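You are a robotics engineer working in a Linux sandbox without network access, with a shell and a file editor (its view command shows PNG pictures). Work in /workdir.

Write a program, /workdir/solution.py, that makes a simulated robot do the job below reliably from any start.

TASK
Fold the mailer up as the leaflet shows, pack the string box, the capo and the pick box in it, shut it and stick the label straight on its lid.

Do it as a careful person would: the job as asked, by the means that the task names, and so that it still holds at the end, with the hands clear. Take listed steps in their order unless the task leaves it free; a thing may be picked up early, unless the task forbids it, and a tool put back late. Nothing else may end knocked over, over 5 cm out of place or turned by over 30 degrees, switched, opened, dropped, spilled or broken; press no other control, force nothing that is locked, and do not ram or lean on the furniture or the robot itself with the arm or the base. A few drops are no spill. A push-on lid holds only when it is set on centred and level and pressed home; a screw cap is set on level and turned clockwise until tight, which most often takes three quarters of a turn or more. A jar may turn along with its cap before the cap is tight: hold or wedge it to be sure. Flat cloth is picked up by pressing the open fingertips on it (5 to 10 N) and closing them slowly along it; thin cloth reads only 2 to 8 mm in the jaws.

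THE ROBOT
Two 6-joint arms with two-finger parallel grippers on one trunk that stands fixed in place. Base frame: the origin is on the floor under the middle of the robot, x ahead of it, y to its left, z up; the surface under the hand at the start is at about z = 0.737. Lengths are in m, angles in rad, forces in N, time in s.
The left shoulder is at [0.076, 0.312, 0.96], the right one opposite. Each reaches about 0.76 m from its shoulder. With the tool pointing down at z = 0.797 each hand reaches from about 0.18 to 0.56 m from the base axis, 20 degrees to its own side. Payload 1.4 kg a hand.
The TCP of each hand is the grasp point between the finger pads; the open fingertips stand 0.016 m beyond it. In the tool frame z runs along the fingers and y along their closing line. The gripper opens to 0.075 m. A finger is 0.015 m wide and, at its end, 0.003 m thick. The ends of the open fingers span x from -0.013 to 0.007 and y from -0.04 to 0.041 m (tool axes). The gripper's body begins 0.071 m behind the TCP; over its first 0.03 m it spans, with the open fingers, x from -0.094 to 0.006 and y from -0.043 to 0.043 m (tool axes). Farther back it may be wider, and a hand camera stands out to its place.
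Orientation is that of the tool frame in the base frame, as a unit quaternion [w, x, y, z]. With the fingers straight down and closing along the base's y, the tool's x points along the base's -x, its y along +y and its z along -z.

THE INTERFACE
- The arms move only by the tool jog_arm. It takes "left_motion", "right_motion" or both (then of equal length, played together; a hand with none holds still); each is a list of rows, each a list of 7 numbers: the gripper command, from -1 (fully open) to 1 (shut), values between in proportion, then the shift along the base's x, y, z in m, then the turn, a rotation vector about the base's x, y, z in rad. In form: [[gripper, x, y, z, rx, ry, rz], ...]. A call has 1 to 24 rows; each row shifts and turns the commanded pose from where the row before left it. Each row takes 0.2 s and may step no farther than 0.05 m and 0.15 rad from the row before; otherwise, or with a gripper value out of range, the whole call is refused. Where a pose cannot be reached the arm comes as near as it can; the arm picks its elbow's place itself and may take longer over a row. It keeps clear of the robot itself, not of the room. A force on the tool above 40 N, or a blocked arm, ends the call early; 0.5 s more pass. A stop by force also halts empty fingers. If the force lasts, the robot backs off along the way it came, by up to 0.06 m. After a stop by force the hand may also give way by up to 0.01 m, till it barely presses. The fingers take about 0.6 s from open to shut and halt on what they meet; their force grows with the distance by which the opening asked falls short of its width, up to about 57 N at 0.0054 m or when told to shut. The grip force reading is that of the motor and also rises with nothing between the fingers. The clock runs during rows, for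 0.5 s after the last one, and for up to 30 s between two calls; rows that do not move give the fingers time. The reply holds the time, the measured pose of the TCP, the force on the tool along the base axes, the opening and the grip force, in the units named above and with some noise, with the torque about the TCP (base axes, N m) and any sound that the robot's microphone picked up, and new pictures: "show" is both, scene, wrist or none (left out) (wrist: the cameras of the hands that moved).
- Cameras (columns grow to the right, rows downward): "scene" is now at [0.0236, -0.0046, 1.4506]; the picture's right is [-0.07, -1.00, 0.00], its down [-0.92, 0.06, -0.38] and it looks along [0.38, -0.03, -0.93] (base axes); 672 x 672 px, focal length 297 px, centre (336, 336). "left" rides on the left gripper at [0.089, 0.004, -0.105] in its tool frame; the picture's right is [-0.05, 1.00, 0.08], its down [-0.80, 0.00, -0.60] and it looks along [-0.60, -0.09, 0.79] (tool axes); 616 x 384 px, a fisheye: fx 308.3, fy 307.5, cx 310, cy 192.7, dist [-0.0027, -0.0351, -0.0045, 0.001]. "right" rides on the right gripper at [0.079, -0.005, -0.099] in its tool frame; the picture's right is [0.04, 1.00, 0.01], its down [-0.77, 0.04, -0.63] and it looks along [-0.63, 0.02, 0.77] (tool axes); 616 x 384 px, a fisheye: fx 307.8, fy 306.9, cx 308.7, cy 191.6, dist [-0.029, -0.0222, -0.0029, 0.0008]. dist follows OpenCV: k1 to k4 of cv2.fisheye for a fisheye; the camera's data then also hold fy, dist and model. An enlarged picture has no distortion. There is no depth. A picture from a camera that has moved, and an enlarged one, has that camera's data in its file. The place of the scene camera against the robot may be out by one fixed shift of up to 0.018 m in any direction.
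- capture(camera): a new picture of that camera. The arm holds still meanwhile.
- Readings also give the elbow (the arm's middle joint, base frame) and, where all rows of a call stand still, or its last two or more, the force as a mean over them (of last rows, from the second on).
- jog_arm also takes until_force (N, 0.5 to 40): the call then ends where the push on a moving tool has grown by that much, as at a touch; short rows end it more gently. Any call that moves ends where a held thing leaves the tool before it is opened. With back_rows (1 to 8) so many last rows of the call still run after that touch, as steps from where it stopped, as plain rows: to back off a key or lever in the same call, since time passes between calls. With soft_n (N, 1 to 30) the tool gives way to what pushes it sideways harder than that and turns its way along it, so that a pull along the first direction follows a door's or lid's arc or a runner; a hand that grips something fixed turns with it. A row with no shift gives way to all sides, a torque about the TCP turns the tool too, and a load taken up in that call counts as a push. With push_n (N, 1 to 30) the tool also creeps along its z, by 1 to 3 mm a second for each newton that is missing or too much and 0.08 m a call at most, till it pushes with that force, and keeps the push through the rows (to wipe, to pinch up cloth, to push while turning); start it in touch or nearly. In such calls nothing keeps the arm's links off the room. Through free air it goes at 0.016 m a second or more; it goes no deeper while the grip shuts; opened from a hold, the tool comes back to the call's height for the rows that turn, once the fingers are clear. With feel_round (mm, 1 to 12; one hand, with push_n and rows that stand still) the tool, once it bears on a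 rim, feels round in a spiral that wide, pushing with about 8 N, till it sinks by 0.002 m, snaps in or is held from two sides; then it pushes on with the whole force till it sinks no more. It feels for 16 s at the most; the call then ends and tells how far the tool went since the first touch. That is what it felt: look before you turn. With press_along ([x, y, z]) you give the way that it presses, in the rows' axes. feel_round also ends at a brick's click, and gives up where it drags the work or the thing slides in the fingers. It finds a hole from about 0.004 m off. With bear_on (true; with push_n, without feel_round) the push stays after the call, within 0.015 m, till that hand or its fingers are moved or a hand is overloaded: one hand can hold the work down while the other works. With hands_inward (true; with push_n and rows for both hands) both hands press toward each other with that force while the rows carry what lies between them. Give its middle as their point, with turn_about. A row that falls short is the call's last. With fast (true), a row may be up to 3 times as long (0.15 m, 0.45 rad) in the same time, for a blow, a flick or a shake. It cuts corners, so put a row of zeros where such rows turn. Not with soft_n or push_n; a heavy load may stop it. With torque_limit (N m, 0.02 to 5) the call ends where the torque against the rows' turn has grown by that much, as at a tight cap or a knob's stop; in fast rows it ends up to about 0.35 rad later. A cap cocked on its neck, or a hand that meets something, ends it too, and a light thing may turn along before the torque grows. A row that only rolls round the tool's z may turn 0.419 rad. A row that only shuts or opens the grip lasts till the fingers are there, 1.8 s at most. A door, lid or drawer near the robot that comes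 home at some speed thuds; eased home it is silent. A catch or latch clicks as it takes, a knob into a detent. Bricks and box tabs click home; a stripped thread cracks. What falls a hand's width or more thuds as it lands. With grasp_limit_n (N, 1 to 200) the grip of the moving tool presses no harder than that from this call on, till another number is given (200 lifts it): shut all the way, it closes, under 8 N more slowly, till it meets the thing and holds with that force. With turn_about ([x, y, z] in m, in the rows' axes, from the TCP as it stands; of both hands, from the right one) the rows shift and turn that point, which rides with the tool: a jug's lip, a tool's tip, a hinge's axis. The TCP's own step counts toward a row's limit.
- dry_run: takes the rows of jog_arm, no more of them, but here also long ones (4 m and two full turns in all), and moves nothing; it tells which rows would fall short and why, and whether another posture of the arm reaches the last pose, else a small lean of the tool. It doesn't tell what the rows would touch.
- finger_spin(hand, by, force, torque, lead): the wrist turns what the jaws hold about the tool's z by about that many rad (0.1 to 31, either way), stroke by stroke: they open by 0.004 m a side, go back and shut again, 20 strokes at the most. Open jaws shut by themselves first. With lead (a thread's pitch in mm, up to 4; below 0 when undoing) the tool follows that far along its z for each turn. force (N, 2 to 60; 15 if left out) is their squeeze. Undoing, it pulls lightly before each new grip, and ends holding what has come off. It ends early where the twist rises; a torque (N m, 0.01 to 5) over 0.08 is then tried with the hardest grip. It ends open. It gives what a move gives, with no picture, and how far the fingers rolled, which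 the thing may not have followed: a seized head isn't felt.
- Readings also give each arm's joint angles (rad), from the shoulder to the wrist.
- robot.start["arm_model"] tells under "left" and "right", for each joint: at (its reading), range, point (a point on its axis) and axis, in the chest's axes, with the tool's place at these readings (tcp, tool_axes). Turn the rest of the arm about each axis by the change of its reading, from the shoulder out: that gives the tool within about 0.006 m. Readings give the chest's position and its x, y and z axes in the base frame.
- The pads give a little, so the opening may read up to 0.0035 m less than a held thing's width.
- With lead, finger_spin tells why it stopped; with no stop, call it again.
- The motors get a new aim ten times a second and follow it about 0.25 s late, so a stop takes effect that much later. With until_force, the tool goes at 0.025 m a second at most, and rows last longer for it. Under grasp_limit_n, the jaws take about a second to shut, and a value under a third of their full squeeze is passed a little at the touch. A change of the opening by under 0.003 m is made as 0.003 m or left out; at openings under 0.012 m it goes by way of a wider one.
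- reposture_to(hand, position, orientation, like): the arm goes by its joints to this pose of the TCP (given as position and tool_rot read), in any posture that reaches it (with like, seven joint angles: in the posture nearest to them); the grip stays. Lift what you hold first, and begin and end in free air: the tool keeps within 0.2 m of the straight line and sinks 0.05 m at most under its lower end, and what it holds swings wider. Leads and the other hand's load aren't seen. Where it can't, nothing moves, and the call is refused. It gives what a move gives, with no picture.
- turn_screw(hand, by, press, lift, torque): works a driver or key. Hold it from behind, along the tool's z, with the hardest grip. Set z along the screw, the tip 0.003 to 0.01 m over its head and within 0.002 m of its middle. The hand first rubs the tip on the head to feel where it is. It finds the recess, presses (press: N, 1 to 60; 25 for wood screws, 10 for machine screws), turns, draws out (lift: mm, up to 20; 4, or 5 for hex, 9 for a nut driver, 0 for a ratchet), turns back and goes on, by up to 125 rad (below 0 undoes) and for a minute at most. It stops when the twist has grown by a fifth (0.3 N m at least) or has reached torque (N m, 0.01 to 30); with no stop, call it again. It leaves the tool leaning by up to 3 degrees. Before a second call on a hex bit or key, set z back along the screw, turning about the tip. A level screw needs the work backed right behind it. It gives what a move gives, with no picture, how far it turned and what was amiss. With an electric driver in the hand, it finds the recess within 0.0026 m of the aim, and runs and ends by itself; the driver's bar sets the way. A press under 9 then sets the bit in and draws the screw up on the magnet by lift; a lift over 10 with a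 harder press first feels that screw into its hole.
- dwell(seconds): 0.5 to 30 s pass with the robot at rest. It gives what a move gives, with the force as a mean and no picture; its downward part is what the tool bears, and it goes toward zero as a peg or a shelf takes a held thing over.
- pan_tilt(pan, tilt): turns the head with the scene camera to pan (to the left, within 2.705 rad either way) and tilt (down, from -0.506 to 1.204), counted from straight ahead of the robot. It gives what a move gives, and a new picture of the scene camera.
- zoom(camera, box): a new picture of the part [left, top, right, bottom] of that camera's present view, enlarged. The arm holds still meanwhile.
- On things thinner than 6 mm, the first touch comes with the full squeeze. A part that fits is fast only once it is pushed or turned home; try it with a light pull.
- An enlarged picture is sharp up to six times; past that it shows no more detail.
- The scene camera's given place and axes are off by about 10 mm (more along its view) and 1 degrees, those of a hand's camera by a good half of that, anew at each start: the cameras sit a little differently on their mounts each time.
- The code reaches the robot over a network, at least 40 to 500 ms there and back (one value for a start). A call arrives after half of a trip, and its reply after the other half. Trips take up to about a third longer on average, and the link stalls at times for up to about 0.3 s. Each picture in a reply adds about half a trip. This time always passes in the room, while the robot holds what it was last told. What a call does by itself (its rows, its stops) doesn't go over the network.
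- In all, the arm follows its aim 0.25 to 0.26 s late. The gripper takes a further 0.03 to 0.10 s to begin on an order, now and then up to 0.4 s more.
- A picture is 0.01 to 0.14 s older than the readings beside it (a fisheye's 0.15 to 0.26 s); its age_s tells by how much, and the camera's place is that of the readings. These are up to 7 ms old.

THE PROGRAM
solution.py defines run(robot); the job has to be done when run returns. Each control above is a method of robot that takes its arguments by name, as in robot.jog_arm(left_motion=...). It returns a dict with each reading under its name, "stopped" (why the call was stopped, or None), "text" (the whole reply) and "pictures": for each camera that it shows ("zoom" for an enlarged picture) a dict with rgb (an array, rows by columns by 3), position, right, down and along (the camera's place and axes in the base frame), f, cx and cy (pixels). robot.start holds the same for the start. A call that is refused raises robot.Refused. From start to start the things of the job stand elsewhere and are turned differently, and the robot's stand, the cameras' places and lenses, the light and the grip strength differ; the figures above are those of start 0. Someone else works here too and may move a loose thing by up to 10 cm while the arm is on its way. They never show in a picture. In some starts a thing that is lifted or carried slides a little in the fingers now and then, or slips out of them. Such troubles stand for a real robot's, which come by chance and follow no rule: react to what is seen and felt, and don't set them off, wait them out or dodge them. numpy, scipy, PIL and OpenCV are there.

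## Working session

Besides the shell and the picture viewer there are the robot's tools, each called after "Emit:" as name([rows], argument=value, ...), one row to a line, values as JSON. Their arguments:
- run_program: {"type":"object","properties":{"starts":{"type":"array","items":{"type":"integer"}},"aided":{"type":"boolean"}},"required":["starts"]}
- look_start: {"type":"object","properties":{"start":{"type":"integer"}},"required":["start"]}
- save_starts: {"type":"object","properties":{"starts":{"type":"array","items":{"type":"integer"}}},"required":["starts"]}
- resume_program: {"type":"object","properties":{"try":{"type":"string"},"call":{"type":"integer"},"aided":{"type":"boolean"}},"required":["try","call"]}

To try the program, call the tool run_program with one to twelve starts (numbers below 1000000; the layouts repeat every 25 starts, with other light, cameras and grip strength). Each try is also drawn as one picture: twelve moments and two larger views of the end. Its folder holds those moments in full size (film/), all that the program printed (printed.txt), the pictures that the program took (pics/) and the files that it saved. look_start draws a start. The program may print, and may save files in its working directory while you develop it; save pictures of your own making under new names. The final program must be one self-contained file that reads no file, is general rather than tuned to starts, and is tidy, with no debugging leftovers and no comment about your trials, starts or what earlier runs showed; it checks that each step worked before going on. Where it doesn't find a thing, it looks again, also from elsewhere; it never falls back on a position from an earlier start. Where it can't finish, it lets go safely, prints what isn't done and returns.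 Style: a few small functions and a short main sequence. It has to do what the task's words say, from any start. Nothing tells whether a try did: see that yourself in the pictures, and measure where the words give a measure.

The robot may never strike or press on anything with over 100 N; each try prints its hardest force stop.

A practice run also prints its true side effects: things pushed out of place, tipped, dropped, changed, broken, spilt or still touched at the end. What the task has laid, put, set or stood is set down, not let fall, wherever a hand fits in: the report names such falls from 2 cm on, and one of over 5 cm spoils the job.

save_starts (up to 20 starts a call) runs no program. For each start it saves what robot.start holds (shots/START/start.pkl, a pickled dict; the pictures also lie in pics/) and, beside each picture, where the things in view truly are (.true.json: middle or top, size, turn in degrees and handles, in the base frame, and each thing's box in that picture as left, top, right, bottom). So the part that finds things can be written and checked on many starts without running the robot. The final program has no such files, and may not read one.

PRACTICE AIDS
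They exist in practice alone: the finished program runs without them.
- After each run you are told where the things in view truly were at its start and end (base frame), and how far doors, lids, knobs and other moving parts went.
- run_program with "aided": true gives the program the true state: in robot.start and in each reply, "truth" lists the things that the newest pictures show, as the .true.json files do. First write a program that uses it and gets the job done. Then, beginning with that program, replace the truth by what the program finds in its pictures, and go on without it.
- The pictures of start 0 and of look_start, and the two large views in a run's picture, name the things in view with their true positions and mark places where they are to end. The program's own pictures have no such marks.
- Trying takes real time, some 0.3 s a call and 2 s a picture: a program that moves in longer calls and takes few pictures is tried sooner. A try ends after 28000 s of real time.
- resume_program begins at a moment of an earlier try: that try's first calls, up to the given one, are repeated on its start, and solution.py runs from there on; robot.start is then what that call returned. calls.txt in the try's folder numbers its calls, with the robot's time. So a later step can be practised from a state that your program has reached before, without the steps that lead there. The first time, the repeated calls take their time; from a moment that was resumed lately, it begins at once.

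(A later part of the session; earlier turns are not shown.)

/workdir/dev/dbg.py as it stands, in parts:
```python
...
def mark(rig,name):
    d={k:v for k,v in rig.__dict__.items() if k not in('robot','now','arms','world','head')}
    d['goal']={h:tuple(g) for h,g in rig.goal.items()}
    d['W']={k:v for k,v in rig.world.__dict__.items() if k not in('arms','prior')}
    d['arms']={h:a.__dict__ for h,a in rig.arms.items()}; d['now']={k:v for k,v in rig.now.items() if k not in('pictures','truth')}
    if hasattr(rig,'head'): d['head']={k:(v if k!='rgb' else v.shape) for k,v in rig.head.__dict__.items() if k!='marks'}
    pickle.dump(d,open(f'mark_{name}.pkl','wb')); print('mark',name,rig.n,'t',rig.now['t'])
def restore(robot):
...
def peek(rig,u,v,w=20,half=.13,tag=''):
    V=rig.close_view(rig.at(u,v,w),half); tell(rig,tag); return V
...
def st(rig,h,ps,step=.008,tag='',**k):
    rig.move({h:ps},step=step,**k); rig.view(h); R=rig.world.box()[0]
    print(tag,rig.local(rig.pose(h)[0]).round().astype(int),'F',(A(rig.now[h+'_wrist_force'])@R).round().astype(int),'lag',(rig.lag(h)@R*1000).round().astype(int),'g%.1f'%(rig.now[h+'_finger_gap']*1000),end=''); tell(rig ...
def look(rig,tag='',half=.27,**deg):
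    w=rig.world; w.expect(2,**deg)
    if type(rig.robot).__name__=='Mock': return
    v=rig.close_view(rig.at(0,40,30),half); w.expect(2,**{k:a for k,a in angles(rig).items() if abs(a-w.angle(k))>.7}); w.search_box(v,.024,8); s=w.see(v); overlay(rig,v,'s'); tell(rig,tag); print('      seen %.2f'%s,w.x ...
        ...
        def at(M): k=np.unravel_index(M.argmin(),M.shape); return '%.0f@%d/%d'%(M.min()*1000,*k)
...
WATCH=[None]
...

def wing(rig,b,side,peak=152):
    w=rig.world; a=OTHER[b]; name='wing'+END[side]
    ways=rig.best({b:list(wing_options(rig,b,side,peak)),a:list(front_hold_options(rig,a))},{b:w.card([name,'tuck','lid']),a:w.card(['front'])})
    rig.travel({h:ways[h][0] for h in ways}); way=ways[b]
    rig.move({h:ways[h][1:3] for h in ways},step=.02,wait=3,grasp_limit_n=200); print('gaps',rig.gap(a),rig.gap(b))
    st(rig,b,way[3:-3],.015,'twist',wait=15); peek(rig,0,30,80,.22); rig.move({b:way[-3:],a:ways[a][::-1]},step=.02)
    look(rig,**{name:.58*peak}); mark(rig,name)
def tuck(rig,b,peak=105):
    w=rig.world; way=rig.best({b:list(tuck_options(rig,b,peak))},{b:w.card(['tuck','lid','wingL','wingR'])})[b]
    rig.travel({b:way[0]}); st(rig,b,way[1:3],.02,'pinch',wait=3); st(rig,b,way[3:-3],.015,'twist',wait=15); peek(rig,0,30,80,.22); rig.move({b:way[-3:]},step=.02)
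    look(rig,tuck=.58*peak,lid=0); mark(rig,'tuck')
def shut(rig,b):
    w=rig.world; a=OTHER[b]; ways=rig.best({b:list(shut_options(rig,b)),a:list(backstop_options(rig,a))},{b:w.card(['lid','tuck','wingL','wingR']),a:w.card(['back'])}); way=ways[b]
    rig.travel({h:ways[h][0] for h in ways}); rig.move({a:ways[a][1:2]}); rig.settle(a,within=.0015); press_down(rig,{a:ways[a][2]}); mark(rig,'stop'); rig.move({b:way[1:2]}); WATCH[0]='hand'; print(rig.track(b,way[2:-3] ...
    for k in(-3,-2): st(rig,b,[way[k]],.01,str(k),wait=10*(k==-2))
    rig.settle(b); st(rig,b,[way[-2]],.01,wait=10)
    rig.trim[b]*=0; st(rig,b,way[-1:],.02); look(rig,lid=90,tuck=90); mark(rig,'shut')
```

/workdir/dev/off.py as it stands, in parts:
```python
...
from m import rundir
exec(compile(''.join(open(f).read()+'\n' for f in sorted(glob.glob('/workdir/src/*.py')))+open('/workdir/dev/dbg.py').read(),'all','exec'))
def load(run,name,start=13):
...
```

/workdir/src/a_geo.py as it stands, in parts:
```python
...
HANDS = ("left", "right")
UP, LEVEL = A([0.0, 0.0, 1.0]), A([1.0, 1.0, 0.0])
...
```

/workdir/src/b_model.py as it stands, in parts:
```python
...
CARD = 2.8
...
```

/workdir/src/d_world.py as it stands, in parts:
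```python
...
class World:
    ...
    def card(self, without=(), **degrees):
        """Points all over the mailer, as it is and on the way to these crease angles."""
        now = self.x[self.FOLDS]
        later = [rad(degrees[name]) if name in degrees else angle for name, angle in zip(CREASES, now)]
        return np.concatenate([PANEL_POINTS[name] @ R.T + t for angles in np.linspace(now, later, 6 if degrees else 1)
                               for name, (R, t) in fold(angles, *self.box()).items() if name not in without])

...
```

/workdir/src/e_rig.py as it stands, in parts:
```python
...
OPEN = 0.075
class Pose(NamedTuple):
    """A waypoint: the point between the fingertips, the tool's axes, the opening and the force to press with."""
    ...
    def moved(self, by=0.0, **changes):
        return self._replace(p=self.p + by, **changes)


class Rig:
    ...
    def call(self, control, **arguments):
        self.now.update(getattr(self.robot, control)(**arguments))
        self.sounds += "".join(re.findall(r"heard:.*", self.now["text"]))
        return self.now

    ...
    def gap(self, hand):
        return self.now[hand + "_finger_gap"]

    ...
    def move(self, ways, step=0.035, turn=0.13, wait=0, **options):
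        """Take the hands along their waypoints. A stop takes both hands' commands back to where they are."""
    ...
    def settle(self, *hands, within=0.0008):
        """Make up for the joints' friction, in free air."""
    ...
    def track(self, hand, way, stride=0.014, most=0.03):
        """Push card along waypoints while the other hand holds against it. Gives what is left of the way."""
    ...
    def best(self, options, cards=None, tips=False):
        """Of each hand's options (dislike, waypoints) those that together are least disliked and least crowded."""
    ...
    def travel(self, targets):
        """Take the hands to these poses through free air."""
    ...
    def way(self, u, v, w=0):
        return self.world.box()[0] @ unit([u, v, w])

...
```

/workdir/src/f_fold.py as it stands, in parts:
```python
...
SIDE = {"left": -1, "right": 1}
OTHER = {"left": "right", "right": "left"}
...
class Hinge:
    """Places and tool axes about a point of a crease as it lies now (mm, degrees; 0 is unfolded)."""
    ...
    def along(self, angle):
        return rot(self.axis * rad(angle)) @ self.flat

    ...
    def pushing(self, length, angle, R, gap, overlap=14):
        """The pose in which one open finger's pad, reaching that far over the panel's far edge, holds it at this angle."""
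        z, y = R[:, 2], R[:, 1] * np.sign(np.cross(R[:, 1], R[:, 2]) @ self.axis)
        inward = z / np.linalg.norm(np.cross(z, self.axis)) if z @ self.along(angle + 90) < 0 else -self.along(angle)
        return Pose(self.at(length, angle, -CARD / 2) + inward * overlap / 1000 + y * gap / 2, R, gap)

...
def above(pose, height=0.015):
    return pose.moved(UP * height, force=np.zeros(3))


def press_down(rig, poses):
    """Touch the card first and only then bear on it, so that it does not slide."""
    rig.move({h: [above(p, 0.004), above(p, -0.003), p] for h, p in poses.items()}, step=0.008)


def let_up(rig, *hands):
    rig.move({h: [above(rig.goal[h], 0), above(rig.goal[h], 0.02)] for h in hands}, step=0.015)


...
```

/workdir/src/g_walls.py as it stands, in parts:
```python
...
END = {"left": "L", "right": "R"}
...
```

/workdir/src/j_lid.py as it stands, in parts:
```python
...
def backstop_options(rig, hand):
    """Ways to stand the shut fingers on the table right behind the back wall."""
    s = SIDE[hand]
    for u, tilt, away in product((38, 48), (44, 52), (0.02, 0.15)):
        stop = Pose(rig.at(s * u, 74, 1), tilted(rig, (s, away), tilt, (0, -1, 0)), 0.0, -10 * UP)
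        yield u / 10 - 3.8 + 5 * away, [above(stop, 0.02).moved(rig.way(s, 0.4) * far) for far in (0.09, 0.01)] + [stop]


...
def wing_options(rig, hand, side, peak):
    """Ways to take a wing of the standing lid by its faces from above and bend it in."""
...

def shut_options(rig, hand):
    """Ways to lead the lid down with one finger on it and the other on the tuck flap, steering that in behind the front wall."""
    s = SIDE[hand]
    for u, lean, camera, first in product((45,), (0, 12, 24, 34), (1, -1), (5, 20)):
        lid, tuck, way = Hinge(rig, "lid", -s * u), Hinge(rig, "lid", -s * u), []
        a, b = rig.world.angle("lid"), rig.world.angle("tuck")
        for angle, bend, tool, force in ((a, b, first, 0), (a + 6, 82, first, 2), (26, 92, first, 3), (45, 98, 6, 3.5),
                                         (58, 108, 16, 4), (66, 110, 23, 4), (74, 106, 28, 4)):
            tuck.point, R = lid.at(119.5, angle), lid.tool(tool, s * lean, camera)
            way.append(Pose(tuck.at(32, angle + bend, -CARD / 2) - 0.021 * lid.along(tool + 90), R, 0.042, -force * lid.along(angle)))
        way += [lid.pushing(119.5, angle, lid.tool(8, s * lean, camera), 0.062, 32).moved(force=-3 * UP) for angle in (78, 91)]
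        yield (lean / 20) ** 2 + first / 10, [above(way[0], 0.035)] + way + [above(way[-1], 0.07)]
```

View /tmp/a.png

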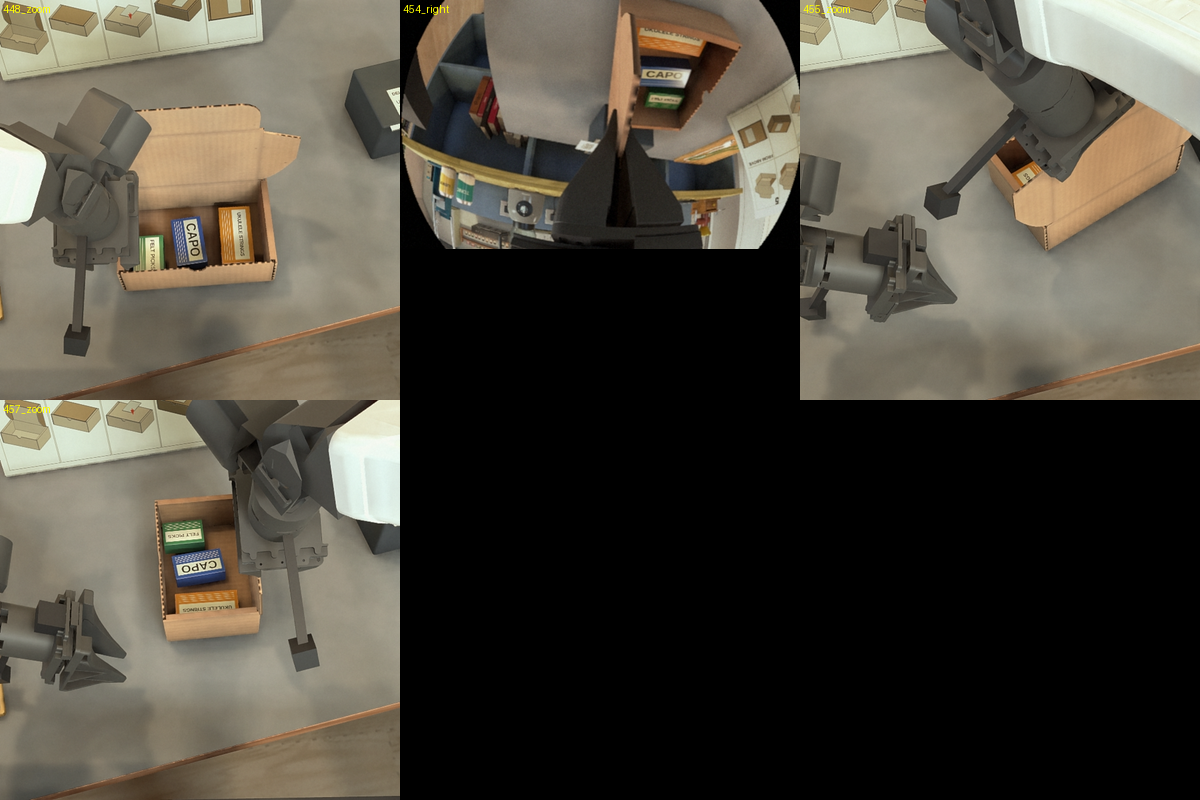

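```bash
cd /workdir && python3 - <<'E'
s=open('dev/dbg.py').read()
a=s.index('def wing('); b=s.index('def tuck(')
s=s[:a]+'''def wing(rig,b,peak=152):
    w=rig.world; a=OTHER[b]; name='wing'+END[b]
    ways=rig.best({b:list(wing_options(rig,b,b,peak)),a:list(backstop_options(rig,a))},{b:w.card([name,'tuck','lid']),a:w.card(['back'])})
    rig.travel({h:ways[h][0] for h in ways}); way=ways[b]
    rig.move({a:ways[a][1:2]}); rig.settle(a,within=.0015); press_down(rig,{a:ways[a][2]})
    rig.move({b:way[1:3]},step=.02,wait=3,grasp_limit_n=200); assert rig.gap(b)>.001
    st(rig,b,way[3:-3],.015,'twist',wait=15); peek(rig,0,30,80,.22); rig.move({b:way[-3:]},step=.02)
    look(rig,**{name:.58*peak}); mark(rig,name); return ways[a]
'''+s[b:]
a=s.index('def shut(')
s=s[:a]+'''def shut(rig,b):
    w=rig.world; way=rig.best({b:list(shut_options(rig,b))},{b:w.card(['lid','tuck','wingL','wingR'])})[b]
    rig.travel({b:way[0]}); rig.move({b:way[1:2]}); WATCH[0]='hand'; left=rig.track(b,way[2:-3],.016); WATCH[0]=None; assert left<.02
    for k in(-3,-2): st(rig,b,[way[k]],.01,str(k),wait=10*(k==-2))
    rig.settle(b); st(rig,b,[way[-2]],.01,wait=10)
    rig.trim[b]*=0; st(rig,b,way[-1:],.02); look(rig,lid=90,tuck=90); mark(rig,'shut')
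'''
open('dev/dbg.py','w').write(s)
E
cat > dev/x27.py <<'E'
def run(robot):
    rig=restore(robot); w=rig.world; L,R=HANDS
    back=wing(rig,R); let_up(rig,L); rig.trim[L]*=0; rig.move({L:back[:1]})
    wing(rig,L); tuck(rig,L); shut(rig,L)
E
./mo x27 078 placed
```

```text
resume 078_start13 call 387
  plan cost 4.3 room 19 0.0s r d3.8 [137  50 183] tilt 26@-12 cam@2 | l d0.1 [-122  107   21] tilt 44@179 cam@-91
  plan cost 1.5 room 16 0.0s l d0.0 [-148   52  176] tilt 40@-174 cam@175 | r d0.1 [122 107  21] tilt 44@1 cam@-89
  plan cost 1.0 room 19 0.0s l d1.0 [  0  42 250] tilt 31@-169 cam@176
  plan cost 3.4 room 19 0.0s l d3.4 [ 45  57 230] tilt 34@-173 cam@177
mock calls 62 t 80.90000000000008
```

Emit:
resume_program(try="078_start13", call=387, aided=true)

```text
start 13: the program ran to its end; ended at 724 s after 83 calls; force stops 0; side effects: none; picture: runs/080_start13/film.png
truly, at the start (base frame, m): mailer middle [0.399, 0.083, 0.751], turned -89.0 degrees; string box middle [0.335, 0.376, 0.764], turned -79.0 degrees; mailer inside top [0.403, 0.083, 0.753], turned -89.0 degrees; capo middle [0.419, 0.398, 0.765], turned -76.0 degrees; pick box middle [0.491, 0.401, 0.765], turned -145.0 degrees; label middle [0.572, -0.274, 0.825], turned -74.0 degrees; mailer right front ear middle [0.313, -0.04, 0.751], turned to -0.0 degrees (shut 90.0, open 0.0); mailer left inner wall middle [0.397, 0.27, 0.751], turned to 0.0 degrees (shut 90.0, open 0.0); mailer left wall top middle [0.398, 0.24, 0.751], turned to 0.0 degrees (shut 90.0, open 0.0); mailer front wall middle [0.31, 0.082, 0.751], turned to 0.0 degrees (shut 90.0, open 0.0); mailer left front ear middle [0.31, 0.204, 0.751], turned to -0.0 degrees (shut 90.0, open 0.0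); mailer left outer wall middle [0.398, 0.209, 0.751], turned to 0.0 degrees (shut 90.0, open 0.0); spares tray middle [0.419, 0.398, 0.755], turned -76.0 degrees; mailer right outer wall middle [0.4, -0.043, 0.751], turned to 0.0 degrees (shut 90.0, open 0.0); mailer right wall top middle [0.401, -0.074, 0.751], turned to 0.0 degrees (shut 90.0, open 0.0); mailer right inner wall middle [0.401, -0.104, 0.751], turned to 0.0 degrees (shut 90.0, open 0.0)
truly, at the end (base frame, m): mailer middle [0.412, 0.03, 0.751], turned -87.0 degrees; pick box middle [0.388, 0.094, 0.763], turned -177.0 degrees; label middle [0.572, -0.274, 0.825], turned -74.0 degrees; mailer tuck flap middle [0.345, 0.027, 0.862], turned to 43.2 degrees (shut 90.0, open 0.0); mailer back wall middle [0.472, 0.033, 0.779], turned to 91.4 degrees (shut 90.0, open 0.0); mailer lid middle [0.42, 0.031, 0.837], turned to 58.0 degrees (shut 90.0, open 0.0); mailer right inner wall middle [0.416, -0.061, 0.78], turned to 97.0 degrees (shut 90.0, open 0.0); mailer right outer wall middle [0.416, -0.068, 0.779], turned to 89.6 degrees (shut 90.0, open 0.0); mailer right lid wing middle [0.413, -0.057, 0.82], turned to 87.9 degrees (shut 90.0, open 0.0); mailer right wall top middle [0.416, -0.065, 0.807], turned to 82.1 degrees (shut 90.0, open 0.0); mailer front wall middle [0.351, 0.028, 0.778], turned to 91.0 degrees (shut 90.0, open 0.0); mailer left lid wing middle [0.404, 0.118, 0.82], turned to 87.6 degrees (shut 90.0, open 0.0); mailer left inner wall middle [0.407, 0.122, 0.779], turned to 90.2 degrees (shut 90.0, open 0.0); mailer left outer wall middle [0.407, 0.129, 0.779], turned to 89.5 degrees (shut 90.0, open 0.0); mailer left wall top middle [0.407, 0.126, 0.806], turned to 90.1 degrees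 (shut 90.0, open 0.0); label feeder middle [0.608, -0.264, 0.787], turned -74.0 degrees
truly, parts that move: mailer right front ear turns from 90 (shut) to 0 (open) degrees: -0 at the start, -0 to 89.6 on the way, 89.6 at the end; mailer left inner wall turns from 90 (shut) to 0 (open) degrees: 0 at the start, 0 to 90.3 on the way, 90.2 at the end; mailer left wall top turns from 90 (shut) to 0 (open) degrees: 0 at the start, 0 to 90.1 on the way, 90.1 at the end; mailer front wall turns from 90 (shut) to 0 (open) degrees: 0 at the start, 0 to 91.4 on the way, 91 at the end; mailer left front ear turns from 90 (shut) to 0 (open) degrees: -0 at the start, -0 to 89.5 on the way, 89.5 at the end; mailer left outer wall turns from 90 (shut) to 0 (open) degrees: 0 at the start, 0 to 89.5 on the way, 89.5 at the end; mailer right outer wall turns from 90 (shut) to 0 (open) degrees: 0 at the start, 0 to 89.6 on the way, 89.6 at the end; mailer right wall top turns from 90 (shut) to 0 (open) degrees: 0 at the start, 0 to 82.1 on the way, 82.1 at the end
 [122 107  21] tilt 44@9 cam@-86
twist [-60  39 136] F [ 0 -1 -1] lag [-2  2  1] g2.2  411  box [412  30 751 -84   0] fearR=90 innerR=97 outerR=90 wingL=147
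  412   
  414  box [414  32 751 -86   0] wingL=85
      seen 0.88 [409.7  28.4 751.2] -86.9
mark wingL 414 t 660.7
  plan cost 3.7 room 19 0.0s l d2.5 [-25  62 250] tilt 43@171 cam@8
pinch [-22  55 199] F [ 0 -1  0] lag [-3  0  3] g2.2  417   front=89
twist [-16  70 172] F [-5 -6 11] lag [-14   5 -49] g2.2  420  box [407  33 776 -92  23] lid=14 tuck=90
  421   
  423  box [410  28 751 -88   0] lid=0 tuck=51
      seen 0.90 [406.2  24.7 751.2] -88.9
mark tuck 423 t 679.9
  plan cost 3.4 room 19 0.0s l d3.4 [ 45  59 234] tilt 34@-173 cam@177
[ 50  55 185] e [-5 -7  4] F [-1  1  2] trim [-4 -6  3] d [0 0]  427   lid=10 tuck=53
[ 47  43 183] e [-3 -3 -2] F [0 2 4] trim [-6 -8  1] d [0 0]  429  box [407  30 751 -88   0] back=91 lid=13
[ 47  34 179] e [-2 -2 -5] F [1 1 4] trim [ -8 -10  -3] d [0 0]  431   lid=18
[ 46  22 173] e [-1  2 -4] F [0 0 5] trim [-9 -9 -7] d [0 0]  433   lid=24 tuck=56
[ 45   6 160] e [0 7 0] F [ 0 -1  5] trim [-9 -3 -7] d [0 0]  435   lid=34 tuck=59 wingR=85
[ 45  -6 149] e [0 7 2] F [ 2 -1  5] trim [-10   2  -5] d [0 0]  437   lid=42 wingR=86
[ 44 -10 135] e [0 2 4] F [ 1 -2  4] trim [-9  4 -2] d [ 0 -1]  439  box [415  31 751 -87   0] lid=50 wingL=88
[ 44 -18 123] e [0 1 4] F [ 2 -2  4] trim [-9  5  1] d [-2 -1]  441   lid=57
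[ 43 -23 115] e [-1 -1  0] F [ 1 -3  3] trim [-9  4  1] d [-2 -2]  443   lid=62 wingR=88
[ 42 -30  99] e [0 2 2] F [ 1 -3  3] trim [-9  5  2] d [-3 -1]  445   lid=71
[ 37 -30  83] e [ 5 -1  5] F [ 0 -3  2] trim [-5  4  6] d [-3 -1]  447   lid=82 tuck=51
[ 44 -32  78] e [-2 -3 -5] F [ 1 -3  2] trim [-7  2  2] d [-3 -1]  449   lid=86 tuck=49
[ 51 -32  78] e [ -9  -5 -10] F [ 1 -5  4] trim [-14  -2  -6] d [-3 -1]  451   tuck=46
[ 49 -33  79] e [ -7  -4 -10] F [ 1 -4  4] trim [-20  -5 -14] d [-3 -1]  453   
[ 48 -33  78] e [ -7  -4 -10] F [ 1 -5  7] trim [-22  -7 -19] d [-3 -1]  455   tuck=43
[ 49 -33  78] e [ -8  -4 -10] F [ 1 -6  7] trim [-21  -8 -20] d [-3 -1]  457   
-3 [ 40 -48  58] F [2 2 3] lag [-22 -22 -18] g62.4  459  box [414  33 751 -87   0] front=91 tuck=42
-2 [ 41 -47  57] F [-4 -4 15] lag [-25 -26 -36] g62.1  461   tuck=38
 [ 48 -47  57] F [-4 -3  8] lag [-13 -26 -25] g62.1  467  box [413  31 751 -87   0] 
 [ 51 -55 118] F [-1 -1  0] lag [-3  0  5] g62.1  469   lid=58 tuck=43
  470   
      seen 0.85 [407.6  25.9 751.2] -88.3
mark shut 470 t 723.6
```

```bash
cd /workdir && head -6 runs/080_start13/printed.txt; ls runs/080_start13/pics/*.png | xargs -n1 basename | tr '\n' ' ';  python3 m.py 080 390 4 481-486 490-516:left 
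```

```text
  plan cost 4.3 room 19 0.0s r d3.8 [137  50 183] tilt 26@-12 cam@2 | l d0.1 [-122  107   21] tilt 44@179 cam@-91
twist [ 61  27 132] F [-1 -1  0] lag [ 0 13  5] g2.2  397  box [400  42 751 -93   0] back=90 fearL=90 innerL=90 lid=3 outerL=90 topL=90 topR=82 tuck=-28 wingR=144
  398   
  400  box [409  37 751 -88   0] lid=6 tuck=-13 wingR=83
      seen 0.86 [405.2  32.9 751.2] -88.8
mark wingR 400 t 630.8
449_zoom.png 459_right.png 460_zoom.png 462_zoom.png 474_left.png 475_zoom.png 477_zoom.png 480_left.png 484_left.png 485_zoom.png 487_zoom.png 491_left.png 493_left.png 495_left.png 497_left.png 499_left.png 501_left.png 503_left.png 505_left.png 507_left.png 509_left.png 511_left.png 513_left.png 515_left.png 517_left.png 519_left.png 521_left.png 524_left.png 526_left.png 532_left.png 534_left.png 535_zoom.png runs/080_start13 15 (1560, 1119)
```

View /tmp/a.png

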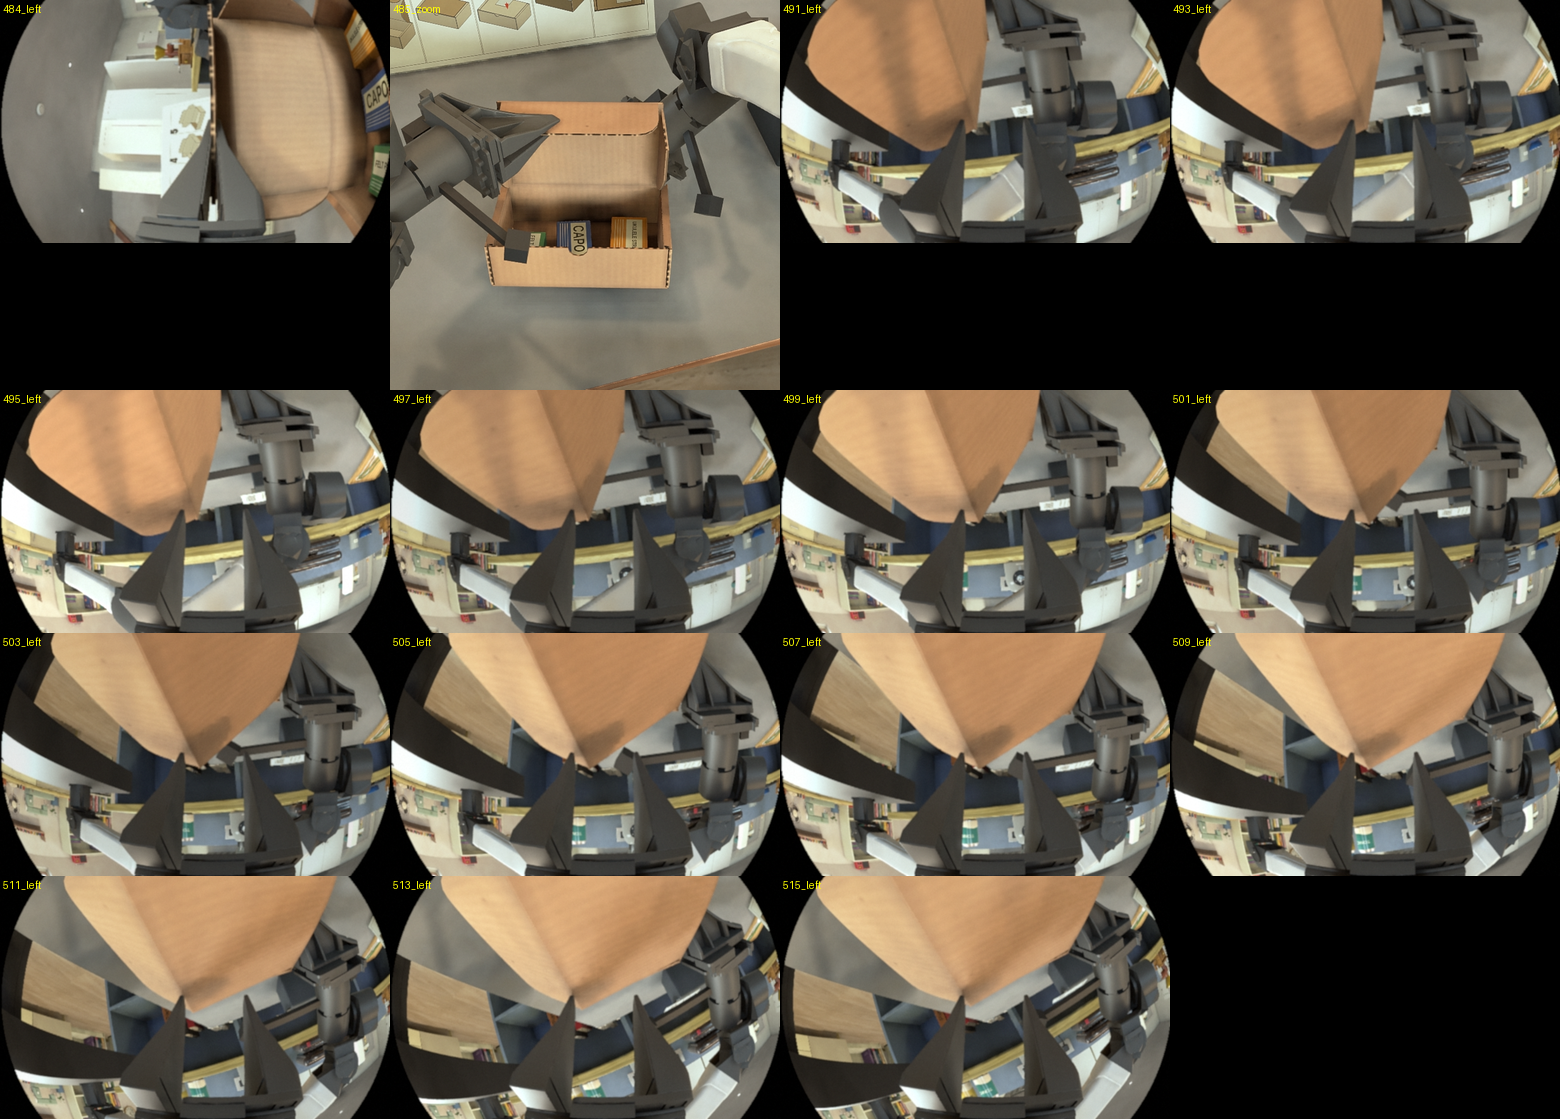

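```bash
cd /workdir && python3 - <<'E'
s=open('src/j_lid.py').read()
a=s.index('def shut_options')
s=s[:a]+'''def shut_options(rig, hand):
    """Ways to lead the lid down with one finger on the tuck flap, steering that in behind the front wall, and the other on the lid."""
    s = SIDE[hand]
    for u, lean, camera in product((45, -25), (0, 12, 24, 34), (1, -1)):
        lid, tuck, way = Hinge(rig, "lid", -s * u), Hinge(rig, "lid", -s * u), []
        a, b = rig.world.angle("lid"), rig.world.angle("tuck")
        for angle, bend, tool, force in ((a, b, 10, 0), (a + 12, b + 4, 10, 0.5), (30, b + 12, 10, 1), (45, 78, 10, 2), (54, 94, 10, 3),
                                         (59, 108, 14, 4), (66, 111, 20, 4), (73, 108, 27, 4)):
            tuck.point, R = lid.at(119.5, angle), lid.tool(tool, s * lean, camera)
            way.append(Pose(tuck.at(35, angle + bend, -CARD / 2) - 0.025 * lid.along(tool + 90), R, 0.05, force * lid.along(angle + bend + 90)))
        way += [lid.pushing(119.5, angle, lid.tool(tool, s * lean, camera), OPEN, 45).moved(force=-4 * UP) for angle, tool in ((77, 20), (91, 8))]
        yield (lean / 20) ** 2, [way[0].moved(-0.03 * lid.along(a + b + 110))] + way + [above(way[-1], 0.07)]
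'''
open('src/j_lid.py','w').write(s)
E
cat > dev/x28.py <<'E'
def run(robot):
    rig=restore(robot); w=rig.world; L,R=HANDS
    shut(rig,L); rig.call('dwell',seconds=20); look(rig)
E
./mo x28 080 tuck
```

```text
resume 080_start13 call 423
  plan cost 1.5 room 19 0.0s l d1.4 [-25  71 232] tilt 26@-160 cam@176
mock calls 37 t 25.500000000000007
```

Emit:
resume_program(try="080_start13", call=423, aided=true)

```text
start 13: the program ran to its end; ended at 744 s after 47 calls; force stops 0; side effects: none; picture: runs/081_start13/film.png
truly, at the start (base frame, m): mailer middle [0.399, 0.083, 0.751], turned -89.0 degrees; string box middle [0.335, 0.376, 0.764], turned -79.0 degrees; mailer inside top [0.403, 0.083, 0.753], turned -89.0 degrees; capo middle [0.419, 0.398, 0.765], turned -76.0 degrees; pick box middle [0.491, 0.401, 0.765], turned -145.0 degrees; label middle [0.572, -0.274, 0.825], turned -74.0 degrees; mailer right front ear middle [0.313, -0.04, 0.751], turned to -0.0 degrees (shut 90.0, open 0.0); mailer left inner wall middle [0.397, 0.27, 0.751], turned to 0.0 degrees (shut 90.0, open 0.0); mailer left wall top middle [0.398, 0.24, 0.751], turned to 0.0 degrees (shut 90.0, open 0.0); mailer front wall middle [0.31, 0.082, 0.751], turned to 0.0 degrees (shut 90.0, open 0.0); mailer left front ear middle [0.31, 0.204, 0.751], turned to -0.0 degrees (shut 90.0, open 0.0); mailer left outer wall middle [0.398, 0.209, 0.751], turned to 0.0 degrees (shut 90.0, open 0.0); spares tray middle [0.419, 0.398, 0.755], turned -76.0 degrees; mailer right outer wall middle [0.4, -0.043, 0.751], turned to 0.0 degrees (shut 90.0, open 0.0); mailer right wall top middle [0.401, -0.074, 0.751], turned to 0.0 degrees (shut 90.0, open 0.0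); mailer right inner wall middle [0.401, -0.104, 0.751], turned to 0.0 degrees (shut 90.0, open 0.0)
truly, at the end (base frame, m): mailer middle [0.417, 0.027, 0.751], turned -99.0 degrees; string box middle [0.414, -0.03, 0.762], turned 172.0 degrees; mailer inside top [0.421, 0.026, 0.753], turned -99.0 degrees; capo middle [0.415, 0.036, 0.764], turned 178.0 degrees; pick box middle [0.406, 0.093, 0.763], turned 172.0 degrees; label middle [0.572, -0.274, 0.825], turned -74.0 degrees; mailer tuck flap middle [0.355, 0.037, 0.868], turned to 41.4 degrees (shut 90.0, open 0.0); mailer back wall middle [0.478, 0.017, 0.779], turned to 90.8 degrees (shut 90.0, open 0.0); mailer lid middle [0.428, 0.025, 0.839], turned to 55.9 degrees (shut 90.0, open 0.0); mailer right inner wall middle [0.403, -0.063, 0.78], turned to 97.0 degrees (shut 90.0, open 0.0); mailer front wall middle [0.357, 0.036, 0.778], turned to 91.0 degrees (shut 90.0, open 0.0); mailer right outer wall middle [0.402, -0.071, 0.779], turned to 89.5 degrees (shut 90.0, open 0.0); mailer left lid wing middle [0.429, 0.114, 0.823], turned to 87.6 degrees (shut 90.0, open 0.0); mailer right wall top middle [0.403, -0.067, 0.807], turned to 82.1 degrees (shut 90.0, open 0.0); mailer right lid wing middle [0.402, -0.06, 0.823], turned to 87.8 degrees (shut 90.0, open 0.0); mailer left wall top middle [0.432, 0.121, 0.806], turned to 90.1 degrees (shut 90.0, open 0.0)
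truly, parts that move: mailer right front ear turns from 90 (shut) to 0 (open) degrees: -0 at the start, -0 to -0 on the way, -0 at the end; mailer left inner wall turns from 90 (shut) to 0 (open) degrees: 0 at the start, 0 to 90.3 on the way, 90.2 at the end; mailer left wall top turns from 90 (shut) to 0 (open) degrees: 0 at the start, 0 to 90.1 on the way, 90.1 at the end; mailer front wall turns from 90 (shut) to 0 (open) degrees: 0 at the start, 0 to 91.1 on the way, 91 at the end; mailer left front ear turns from 90 (shut) to 0 (open) degrees: -0 at the start, -0 to 89.5 on the way, 89.5 at the end; mailer left outer wall turns from 90 (shut) to 0 (open) degrees: 0 at the start, 0 to 89.5 on the way, 89.5 at the end; mailer right outer wall turns from 90 (shut) to 0 (open) degrees: 0 at the start, 0 to 89.5 on the way, 89.5 at the end; mailer right wall top turns from 90 (shut) to 0 (open) degrees: 0 at the start, 0 to 82.1 on the way, 82.1 at the end
  plan cost 1.5 room 19 0.0s l d1.4 [-25  71 232] tilt 26@-160 cam@176
[-19  50 195] e [-6 -5  3] F [0 1 2] trim [-5 -4  2] d [0 0]  427  box [410  28 751 -88   0] back=91 front=89 innerL=90 innerR=97 lid=8 outerR=90 topR=82 tuck=53 wingL=85 wingR=83
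[-24  35 194] e [-1  0  0] F [0 1 1] trim [-5 -5  2] d [0 0]  429  box [401  30 751 -84   0] 
[-24  22 188] e [-1 -1 -2] F [0 1 2] trim [-6 -6  0] d [0 0]  431   lid=13 topL=90 tuck=59
[-23  14 182] e [-2 -3 -4] F [0 2 3] trim [-8 -8 -3] d [0 0]  433   lid=16 tuck=66
[-23   4 175] e [-2 -1 -2] F [0 0 2] trim [-9 -9 -5] d [0 0]  435   lid=21 tuck=69
[-23  -8 164] e [-2  1  0] F [2 0 3] trim [-11  -8  -5] d [0 0]  437   lid=28
[-23 -17 153] e [-2  3 -1] F [0 1 4] trim [-13  -6  -6] d [0 0]  439   lid=34 tuck=74 wingR=85
[-29 -24 134] e [4 3 6] F [ 0 -1  3] trim [-10  -3  -1] d [0 0]  441  box [409  35 751 -87   0] lid=46 wingL=87 wingR=87
[-29 -29 126] e [3 1 0] F [ 0 -3  3] trim [-7 -3 -1] d [0 0]  443   lid=49
[-29 -30 112] e [4 1 1] F [-2 -2  2] trim [-4 -2  0] d [-1 -1]  445  box [415  35 751 -88   0] lid=56 tuck=72
[-29 -32  99] e [3 3 1] F [-1 -3  3] trim [-1  0  1] d [-2 -2]  447   lid=62 tuck=74
[-28 -27  87] e [ 1 -1  1] F [ 0 -2  1] trim [ 0 -1  1] d [-3 -2]  449  box [418  32 751 -95   0] fearL=90 lid=70 tuck=80
[-30 -27  75] e [ 2 -4  0] F [ 0 -3  1] trim [ 1 -4  1] d [-3 -3]  451  box [419  29 751 -99   0] lid=76 outerL=90
[-30 -29  71] e [ 2 -5 -2] F [ 1 -2  2] trim [ 3 -8 -1] d [-3 -3]  453   lid=79
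[-29 -31  70] e [ 1 -2 -1] F [-2 -3  2] trim [  4 -10  -2] d [-3 -3]  455   tuck=78
-3 [-21 -51  53] F [0 0 1] lag [-10 -17  -8] g74.9  457  box [415  29 751 -98   0] lid=85 tuck=51
-2 [-21 -51  57] F [-1 -3  9] lag [ -8 -17 -19] g74.9  459   lid=86 tuck=40
 [-19 -46  56] F [-1 -3 11] lag [-20 -22 -24] g74.9  465  box [418  27 751 -99   0] front=91 tuck=35
 [-17 -45 117] F [2 1 0] lag [-5 -2  5] g74.9  467   lid=56 tuck=41
  468   
      seen 0.97 [413.5  22.7 751.2] -100.0
mark shut 468 t 722.0
  470   
      seen 0.98 [413.5  22.7 751.2] -99.9
```

```bash
cd /workdir && ls runs/081_start13/pics/*.png | xargs -n1 basename | tr '\n' ' ';  python3 m.py 081 390 4 500-522:left 
```

```text
488_zoom.png 492_left.png 494_left.png 496_left.png 498_left.png 500_left.png 502_left.png 504_left.png 506_left.png 508_left.png 510_left.png 512_left.png 514_left.png 516_left.png 518_left.png 520_left.png 522_left.png 525_left.png 531_left.png 533_left.png 534_zoom.png 536_zoom.png runs/081_start13 12 (1560, 729)
```

View /tmp/a.png

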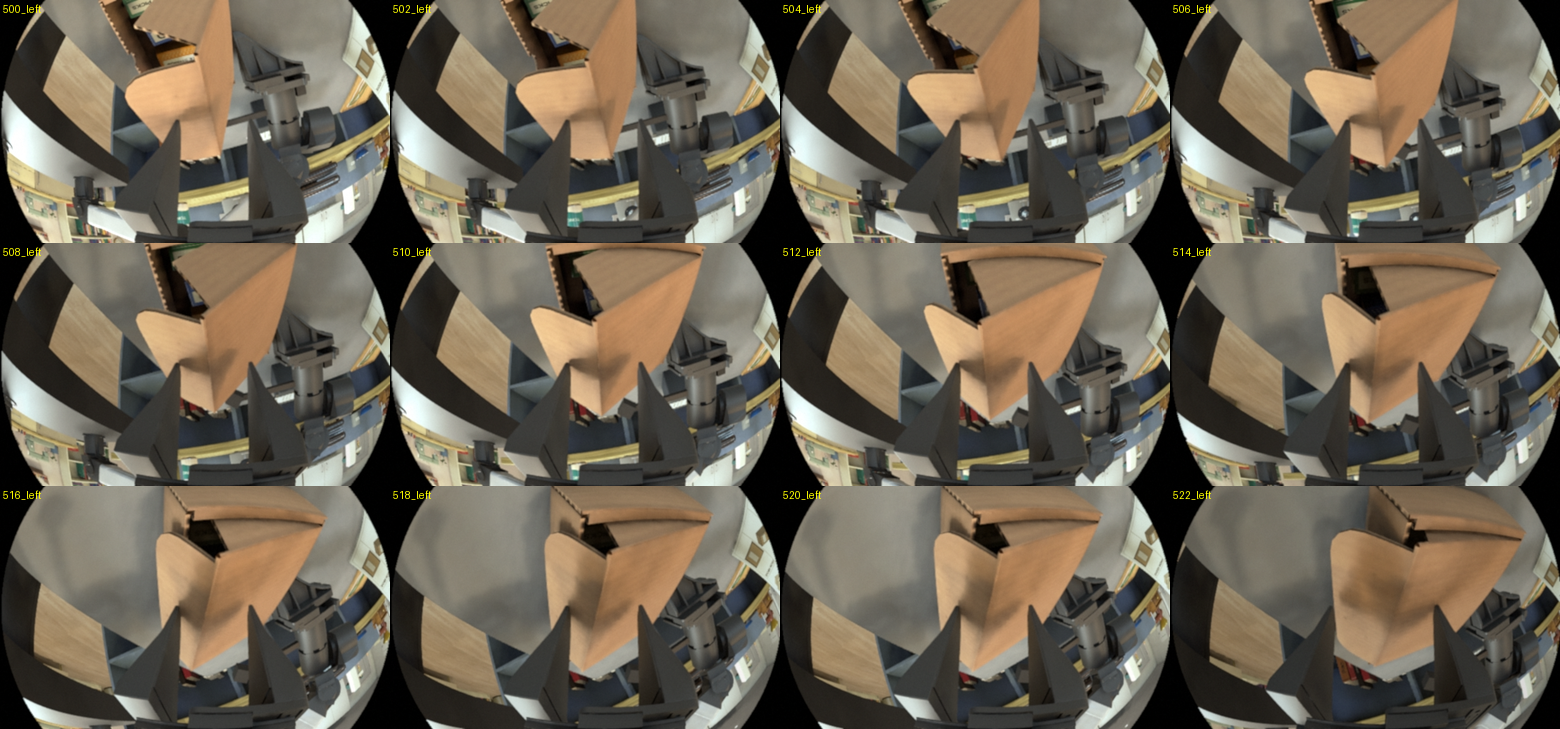

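```bash
cd /workdir && python3 - <<'E'
s=open('src/j_lid.py').read()
a=s.index('def shut_options')
s=s[:a]+'''def shut_options(rig, hand):
    """Ways to lead the lid down with one finger on the tuck flap, steering that in behind the front wall, and the other on the lid."""
    s = SIDE[hand]
    for lean, camera in product((0, 12, 24, 34), (1, -1)):
        lid, tuck, way = Hinge(rig, "lid", -s * 45), Hinge(rig, "lid", -s * 45), []
        a, b = rig.world.angle("lid"), rig.world.angle("tuck")
        for angle, bend, tool, force in ((a, b, 10, 0), (a + 12, b + 8, 10, 0.5), (28, 76, 10, 1.5), (42, 90, 10, 2.5), (50, 110, 10, 3.5),
                                         (57, 130, 10, 4), (66, 132, 14, 4), (75, 128, 21, 4)):
            tuck.point, R = lid.at(119.5, angle), lid.tool(tool, s * lean, camera)
            way.append(Pose(tuck.at(35, angle + bend, -CARD / 2) - 0.025 * lid.along(tool + 90), R, 0.05, force * lid.along(angle + bend + 90)))
        way += [lid.pushing(119.5, angle, lid.tool(tool, s * lean, camera), gap, 55).moved(force=-4 * UP) for angle, tool, gap in ((77, 5, 0.055), (79, 5, OPEN), (91, 5, OPEN))]
        yield (lean / 20) ** 2, [way[0].moved(-0.03 * lid.along(a + b + 110))] + way + [above(way[-1], 0.07)]
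'''
open('src/j_lid.py','w').write(s)
s=open('dev/dbg.py').read()
s=s.replace("left=rig.track(b,way[2:-3],.016)","left=rig.track(b,way[2:-4],.016)").replace("for k in(-3,-2): st(rig,b,[way[k]]","for k in(-4,-3,-2): st(rig,b,[way[k]]")
open('dev/dbg.py','w').write(s)
E
./mo x28 080 tuck
```

```text
resume 080_start13 call 423
  plan cost 2.9 room 19 0.0s l d2.9 [ 45  71 232] tilt 35@-166 cam@174
mock calls 39 t 26.400000000000006
```

Emit:
resume_program(try="080_start13", call=423, aided=true)

```text
start 13: the program crashed; ended at 716 s after 42 calls; force stops 0; side effects: pa mailer lid is still touched; pa mailer flap is still touched; pa mailer back is still touched; picture: runs/082_start13/film.png
truly, at the start (base frame, m): mailer middle [0.399, 0.083, 0.751], turned -89.0 degrees; string box middle [0.335, 0.376, 0.764], turned -79.0 degrees; mailer inside top [0.403, 0.083, 0.753], turned -89.0 degrees; capo middle [0.419, 0.398, 0.765], turned -76.0 degrees; pick box middle [0.491, 0.401, 0.765], turned -145.0 degrees; label middle [0.572, -0.274, 0.825], turned -74.0 degrees; mailer right front ear middle [0.313, -0.04, 0.751], turned to -0.0 degrees (shut 90.0, open 0.0); mailer left inner wall middle [0.397, 0.27, 0.751], turned to 0.0 degrees (shut 90.0, open 0.0); mailer left wall top middle [0.398, 0.24, 0.751], turned to 0.0 degrees (shut 90.0, open 0.0); mailer front wall middle [0.31, 0.082, 0.751], turned to 0.0 degrees (shut 90.0, open 0.0); mailer left front ear middle [0.31, 0.204, 0.751], turned to -0.0 degrees (shut 90.0, open 0.0); mailer left outer wall middle [0.398, 0.209, 0.751], turned to 0.0 degrees (shut 90.0, open 0.0); spares tray middle [0.419, 0.398, 0.755], turned -76.0 degrees; mailer right outer wall middle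 [0.4, -0.043, 0.751], turned to 0.0 degrees (shut 90.0, open 0.0); mailer right wall top middle [0.401, -0.074, 0.751], turned to 0.0 degrees (shut 90.0, open 0.0); mailer right inner wall middle [0.401, -0.104, 0.751], turned to 0.0 degrees (shut 90.0, open 0.0)
truly, at the end (base frame, m): mailer middle [0.418, 0.027, 0.751], turned -84.0 degrees; string box middle [0.426, -0.027, 0.762], turned -175.0 degrees; mailer inside top [0.422, 0.027, 0.753], turned -84.0 degrees; capo middle [0.414, 0.037, 0.764], turned -169.0 degrees; pick box middle [0.392, 0.09, 0.763], turned -174.0 degrees; label middle [0.572, -0.274, 0.825], turned -74.0 degrees; mailer tuck flap middle [0.381, 0.023, 0.843], turned to 133.1 degrees (shut 90.0, open 0.0); mailer lid middle [0.427, 0.028, 0.836], turned to 58.9 degrees (shut 90.0, open 0.0); mailer back wall middle [0.479, 0.033, 0.779], turned to 90.7 degrees (shut 90.0, open 0.0); mailer right lid wing middle [0.424, -0.061, 0.82], turned to 87.9 degrees (shut 90.0, open 0.0); mailer right wall top middle [0.428, -0.068, 0.807], turned to 82.1 degrees (shut 90.0, open 0.0); mailer front wall middle [0.357, 0.021, 0.778], turned to 89.5 degrees (shut 90.0, open 0.0); mailer right inner wall middle [0.427, -0.064, 0.78], turned to 97.1 degrees (shut 90.0, open 0.0); mailer right outer wall middle [0.428, -0.071, 0.779], turned to 89.5 degrees (shut 90.0, open 0.0); mailer left lid wing middle [0.407, 0.114, 0.82], turned to 87.6 degrees (shut 90.0, open 0.0); mailer left wall top middle [0.409, 0.122, 0.806], turned to 90.1 degrees (shut 90.0, open 0.0)
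truly, parts that move: mailer right front ear turns from 90 (shut) to 0 (open) degrees: -0 at the start, -0 to -0 on the way, -0 at the end; mailer left inner wall turns from 90 (shut) to 0 (open) degrees: 0 at the start, 0 to 90.3 on the way, 90.3 at the end; mailer left wall top turns from 90 (shut) to 0 (open) degrees: 0 at the start, 0 to 90.1 on the way, 90.1 at the end; mailer front wall turns from 90 (shut) to 0 (open) degrees: 0 at the start, 0 to 89.5 on the way, 89.5 at the end; mailer left front ear turns from 90 (shut) to 0 (open) degrees: -0 at the start, -0 to -0 on the way, -0 at the end; mailer left outer wall turns from 90 (shut) to 0 (open) degrees: 0 at the start, 0 to 0 on the way, 0 at the end; mailer right outer wall turns from 90 (shut) to 0 (open) degrees: 0 at the start, 0 to 89.5 on the way, 89.5 at the end; mailer right wall top turns from 90 (shut) to 0 (open) degrees: 0 at the start, 0 to 82.1 on the way, 82.1 at the end
8   0] back=90 bearL=90 front=89 innerL=90 innerR=97 lid=7 outerR=90 topR=82 tuck=54 wingR=83
[ 46  37 195] e [-1  0 -1] F [0 2 1] trim [-6 -6 -1] d [0 0]  429   lid=11 tuck=55
[ 46  26 188] e [-1 -2 -2] F [1 2 3] trim [-7 -7 -2] d [0 0]  431   lid=15 tuck=62 wingL=85
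[ 46  18 181] e [-1 -2 -3] F [0 2 3] trim [-8 -9 -5] d [0 0]  433   lid=19 tuck=66
[ 45   5 170] e [-1  3  0] F [1 0 3] trim [-9 -7 -5] d [0 0]  435   lid=26 tuck=70
[ 45  -4 160] e [0 1 0] F [0 1 4] trim [-9 -6 -5] d [0 0]  437   lid=32 tuck=72
[ 44 -13 147] e [1 4 0] F [1 0 4] trim [-8 -3 -4] d [0 0]  439   lid=39 tuck=75 wingR=86
[ 44 -17 134] e [0 1 0] F [-1 -1  3] trim [-8 -3 -4] d [ 0 -1]  441  box [414  28 751 -87   0] lid=45 tuck=78 wingL=87
[ 44 -21 122] e [ 0  1 -1] F [-1 -2  4] trim [-7 -1 -5] d [-2 -1]  443   lid=51 tuck=80 wingR=88
[ 44 -22 109] e [-2  3 -2] F [ 0 -4  3] trim [-9  1 -6] d [-3 -2]  445   lid=56 tuck=90
[ 47 -16 100] e [-5  2 -3] F [ 0 -7  2] trim [-13   2  -8] d [-4  2]  447  box [418  27 751 -85   0] lid=60 topL=90 tuck=98
[47 -8 97] e [-6 -1 -7] F [ 0 -5  4] trim [-18   2 -14] d [-5  2]  449  box [418  27 754 -84   3] lid=64 tuck=110
[44 -5 86] e [-4 -5 -3] F [ 1 -4  2] trim [-21  -2 -16] d [-5  2]  451   lid=66 tuck=120
[42  2 80] e [ -1 -15  -7] F [ 2 -3  2] trim [-20 -13 -19] d [-5  2]  453  box [418  27 751 -85   0] lid=61 tuck=133
[42  2 77] e [ -1 -17  -9] F [ 1 -1  2] trim [-14 -18 -19] d [-5  2]  455   
[43  1 76] e [ -3 -16 -10] F [ 0 -1  2] trim [-11 -21 -18] d [-5  2]  457   
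[45  0 76] e [ -5 -16 -12] F [0 1 2] trim [-10 -22 -18] d [-5  2]  459   
[45  0 76] e [ -5 -16 -11] F [-1  0  2] trim [ -9 -23 -18] d [-5  2]  461   
[46  0 77] e [ -5 -16 -12] F [0 0 1] trim [ -8 -23 -18] d [-5  2]  463   lid=59
[46  0 77] e [ -5 -16 -12] F [0 0 2] trim [ -8 -23 -18] d [-5  2]  465   
Traceback (most recent call last):
  File "solution.py", line 1364, in run
    shut(rig,L); rig.call('dwell',seconds=20); look(rig)
    ~~~~^^^^^^^
  File "solution.py", line 1356, in shut
    rig.travel({b:way[0]}); rig.move({b:way[1:2]}); WATCH[0]='hand'; left=rig.track(b,way[2:-4],.016); WATCH[0]=None; assert left<.02
                                                                                                                             ^^^^^^^^
AssertionError
```

```bash
cd /workdir && python3 - <<'E'
s=open('src/j_lid.py').read()
a=s.index('        for angle, bend, tool, force in ((a, b'); b=s.index('        way += [lid.pushing')
s=s[:a]+'''        for angle, bend, tool, back, down in ((a, b, 10, 0, 0), (a + 12, b + 8, 10, 0, 1), (28, 74, 10, 0, 2.5), (42, 84, 10, 1, 3), (52, 100, 8, 3, 2.5),
                                              (59, 118, 8, 3.5, 2), (66, 120, 13, 3, 2.5), (75, 116, 22, 2.5, 3.5)):
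            tuck.point, R = lid.at(119.5, angle), lid.tool(tool, s * lean, camera)
            way.append(Pose(tuck.at(35, angle + bend, -CARD / 2) - 0.025 * lid.along(tool + 90), R, 0.05, back * rig.way(0, 1) - down * UP))
'''+s[b:]
open('src/j_lid.py','w').write(s)
s=open('dev/dbg.py').read()
s=s.replace("WATCH[0]=None; assert left<.02","WATCH[0]=None; mark(rig,'entered'); assert left<.02")
open('dev/dbg.py','w').write(s)
E
./mo x28 080 tuck
```

```text
resume 080_start13 call 423
  plan cost 3.0 room 19 0.0s l d2.9 [ 45  71 232] tilt 35@-166 cam@174
mock calls 39 t 26.6
```

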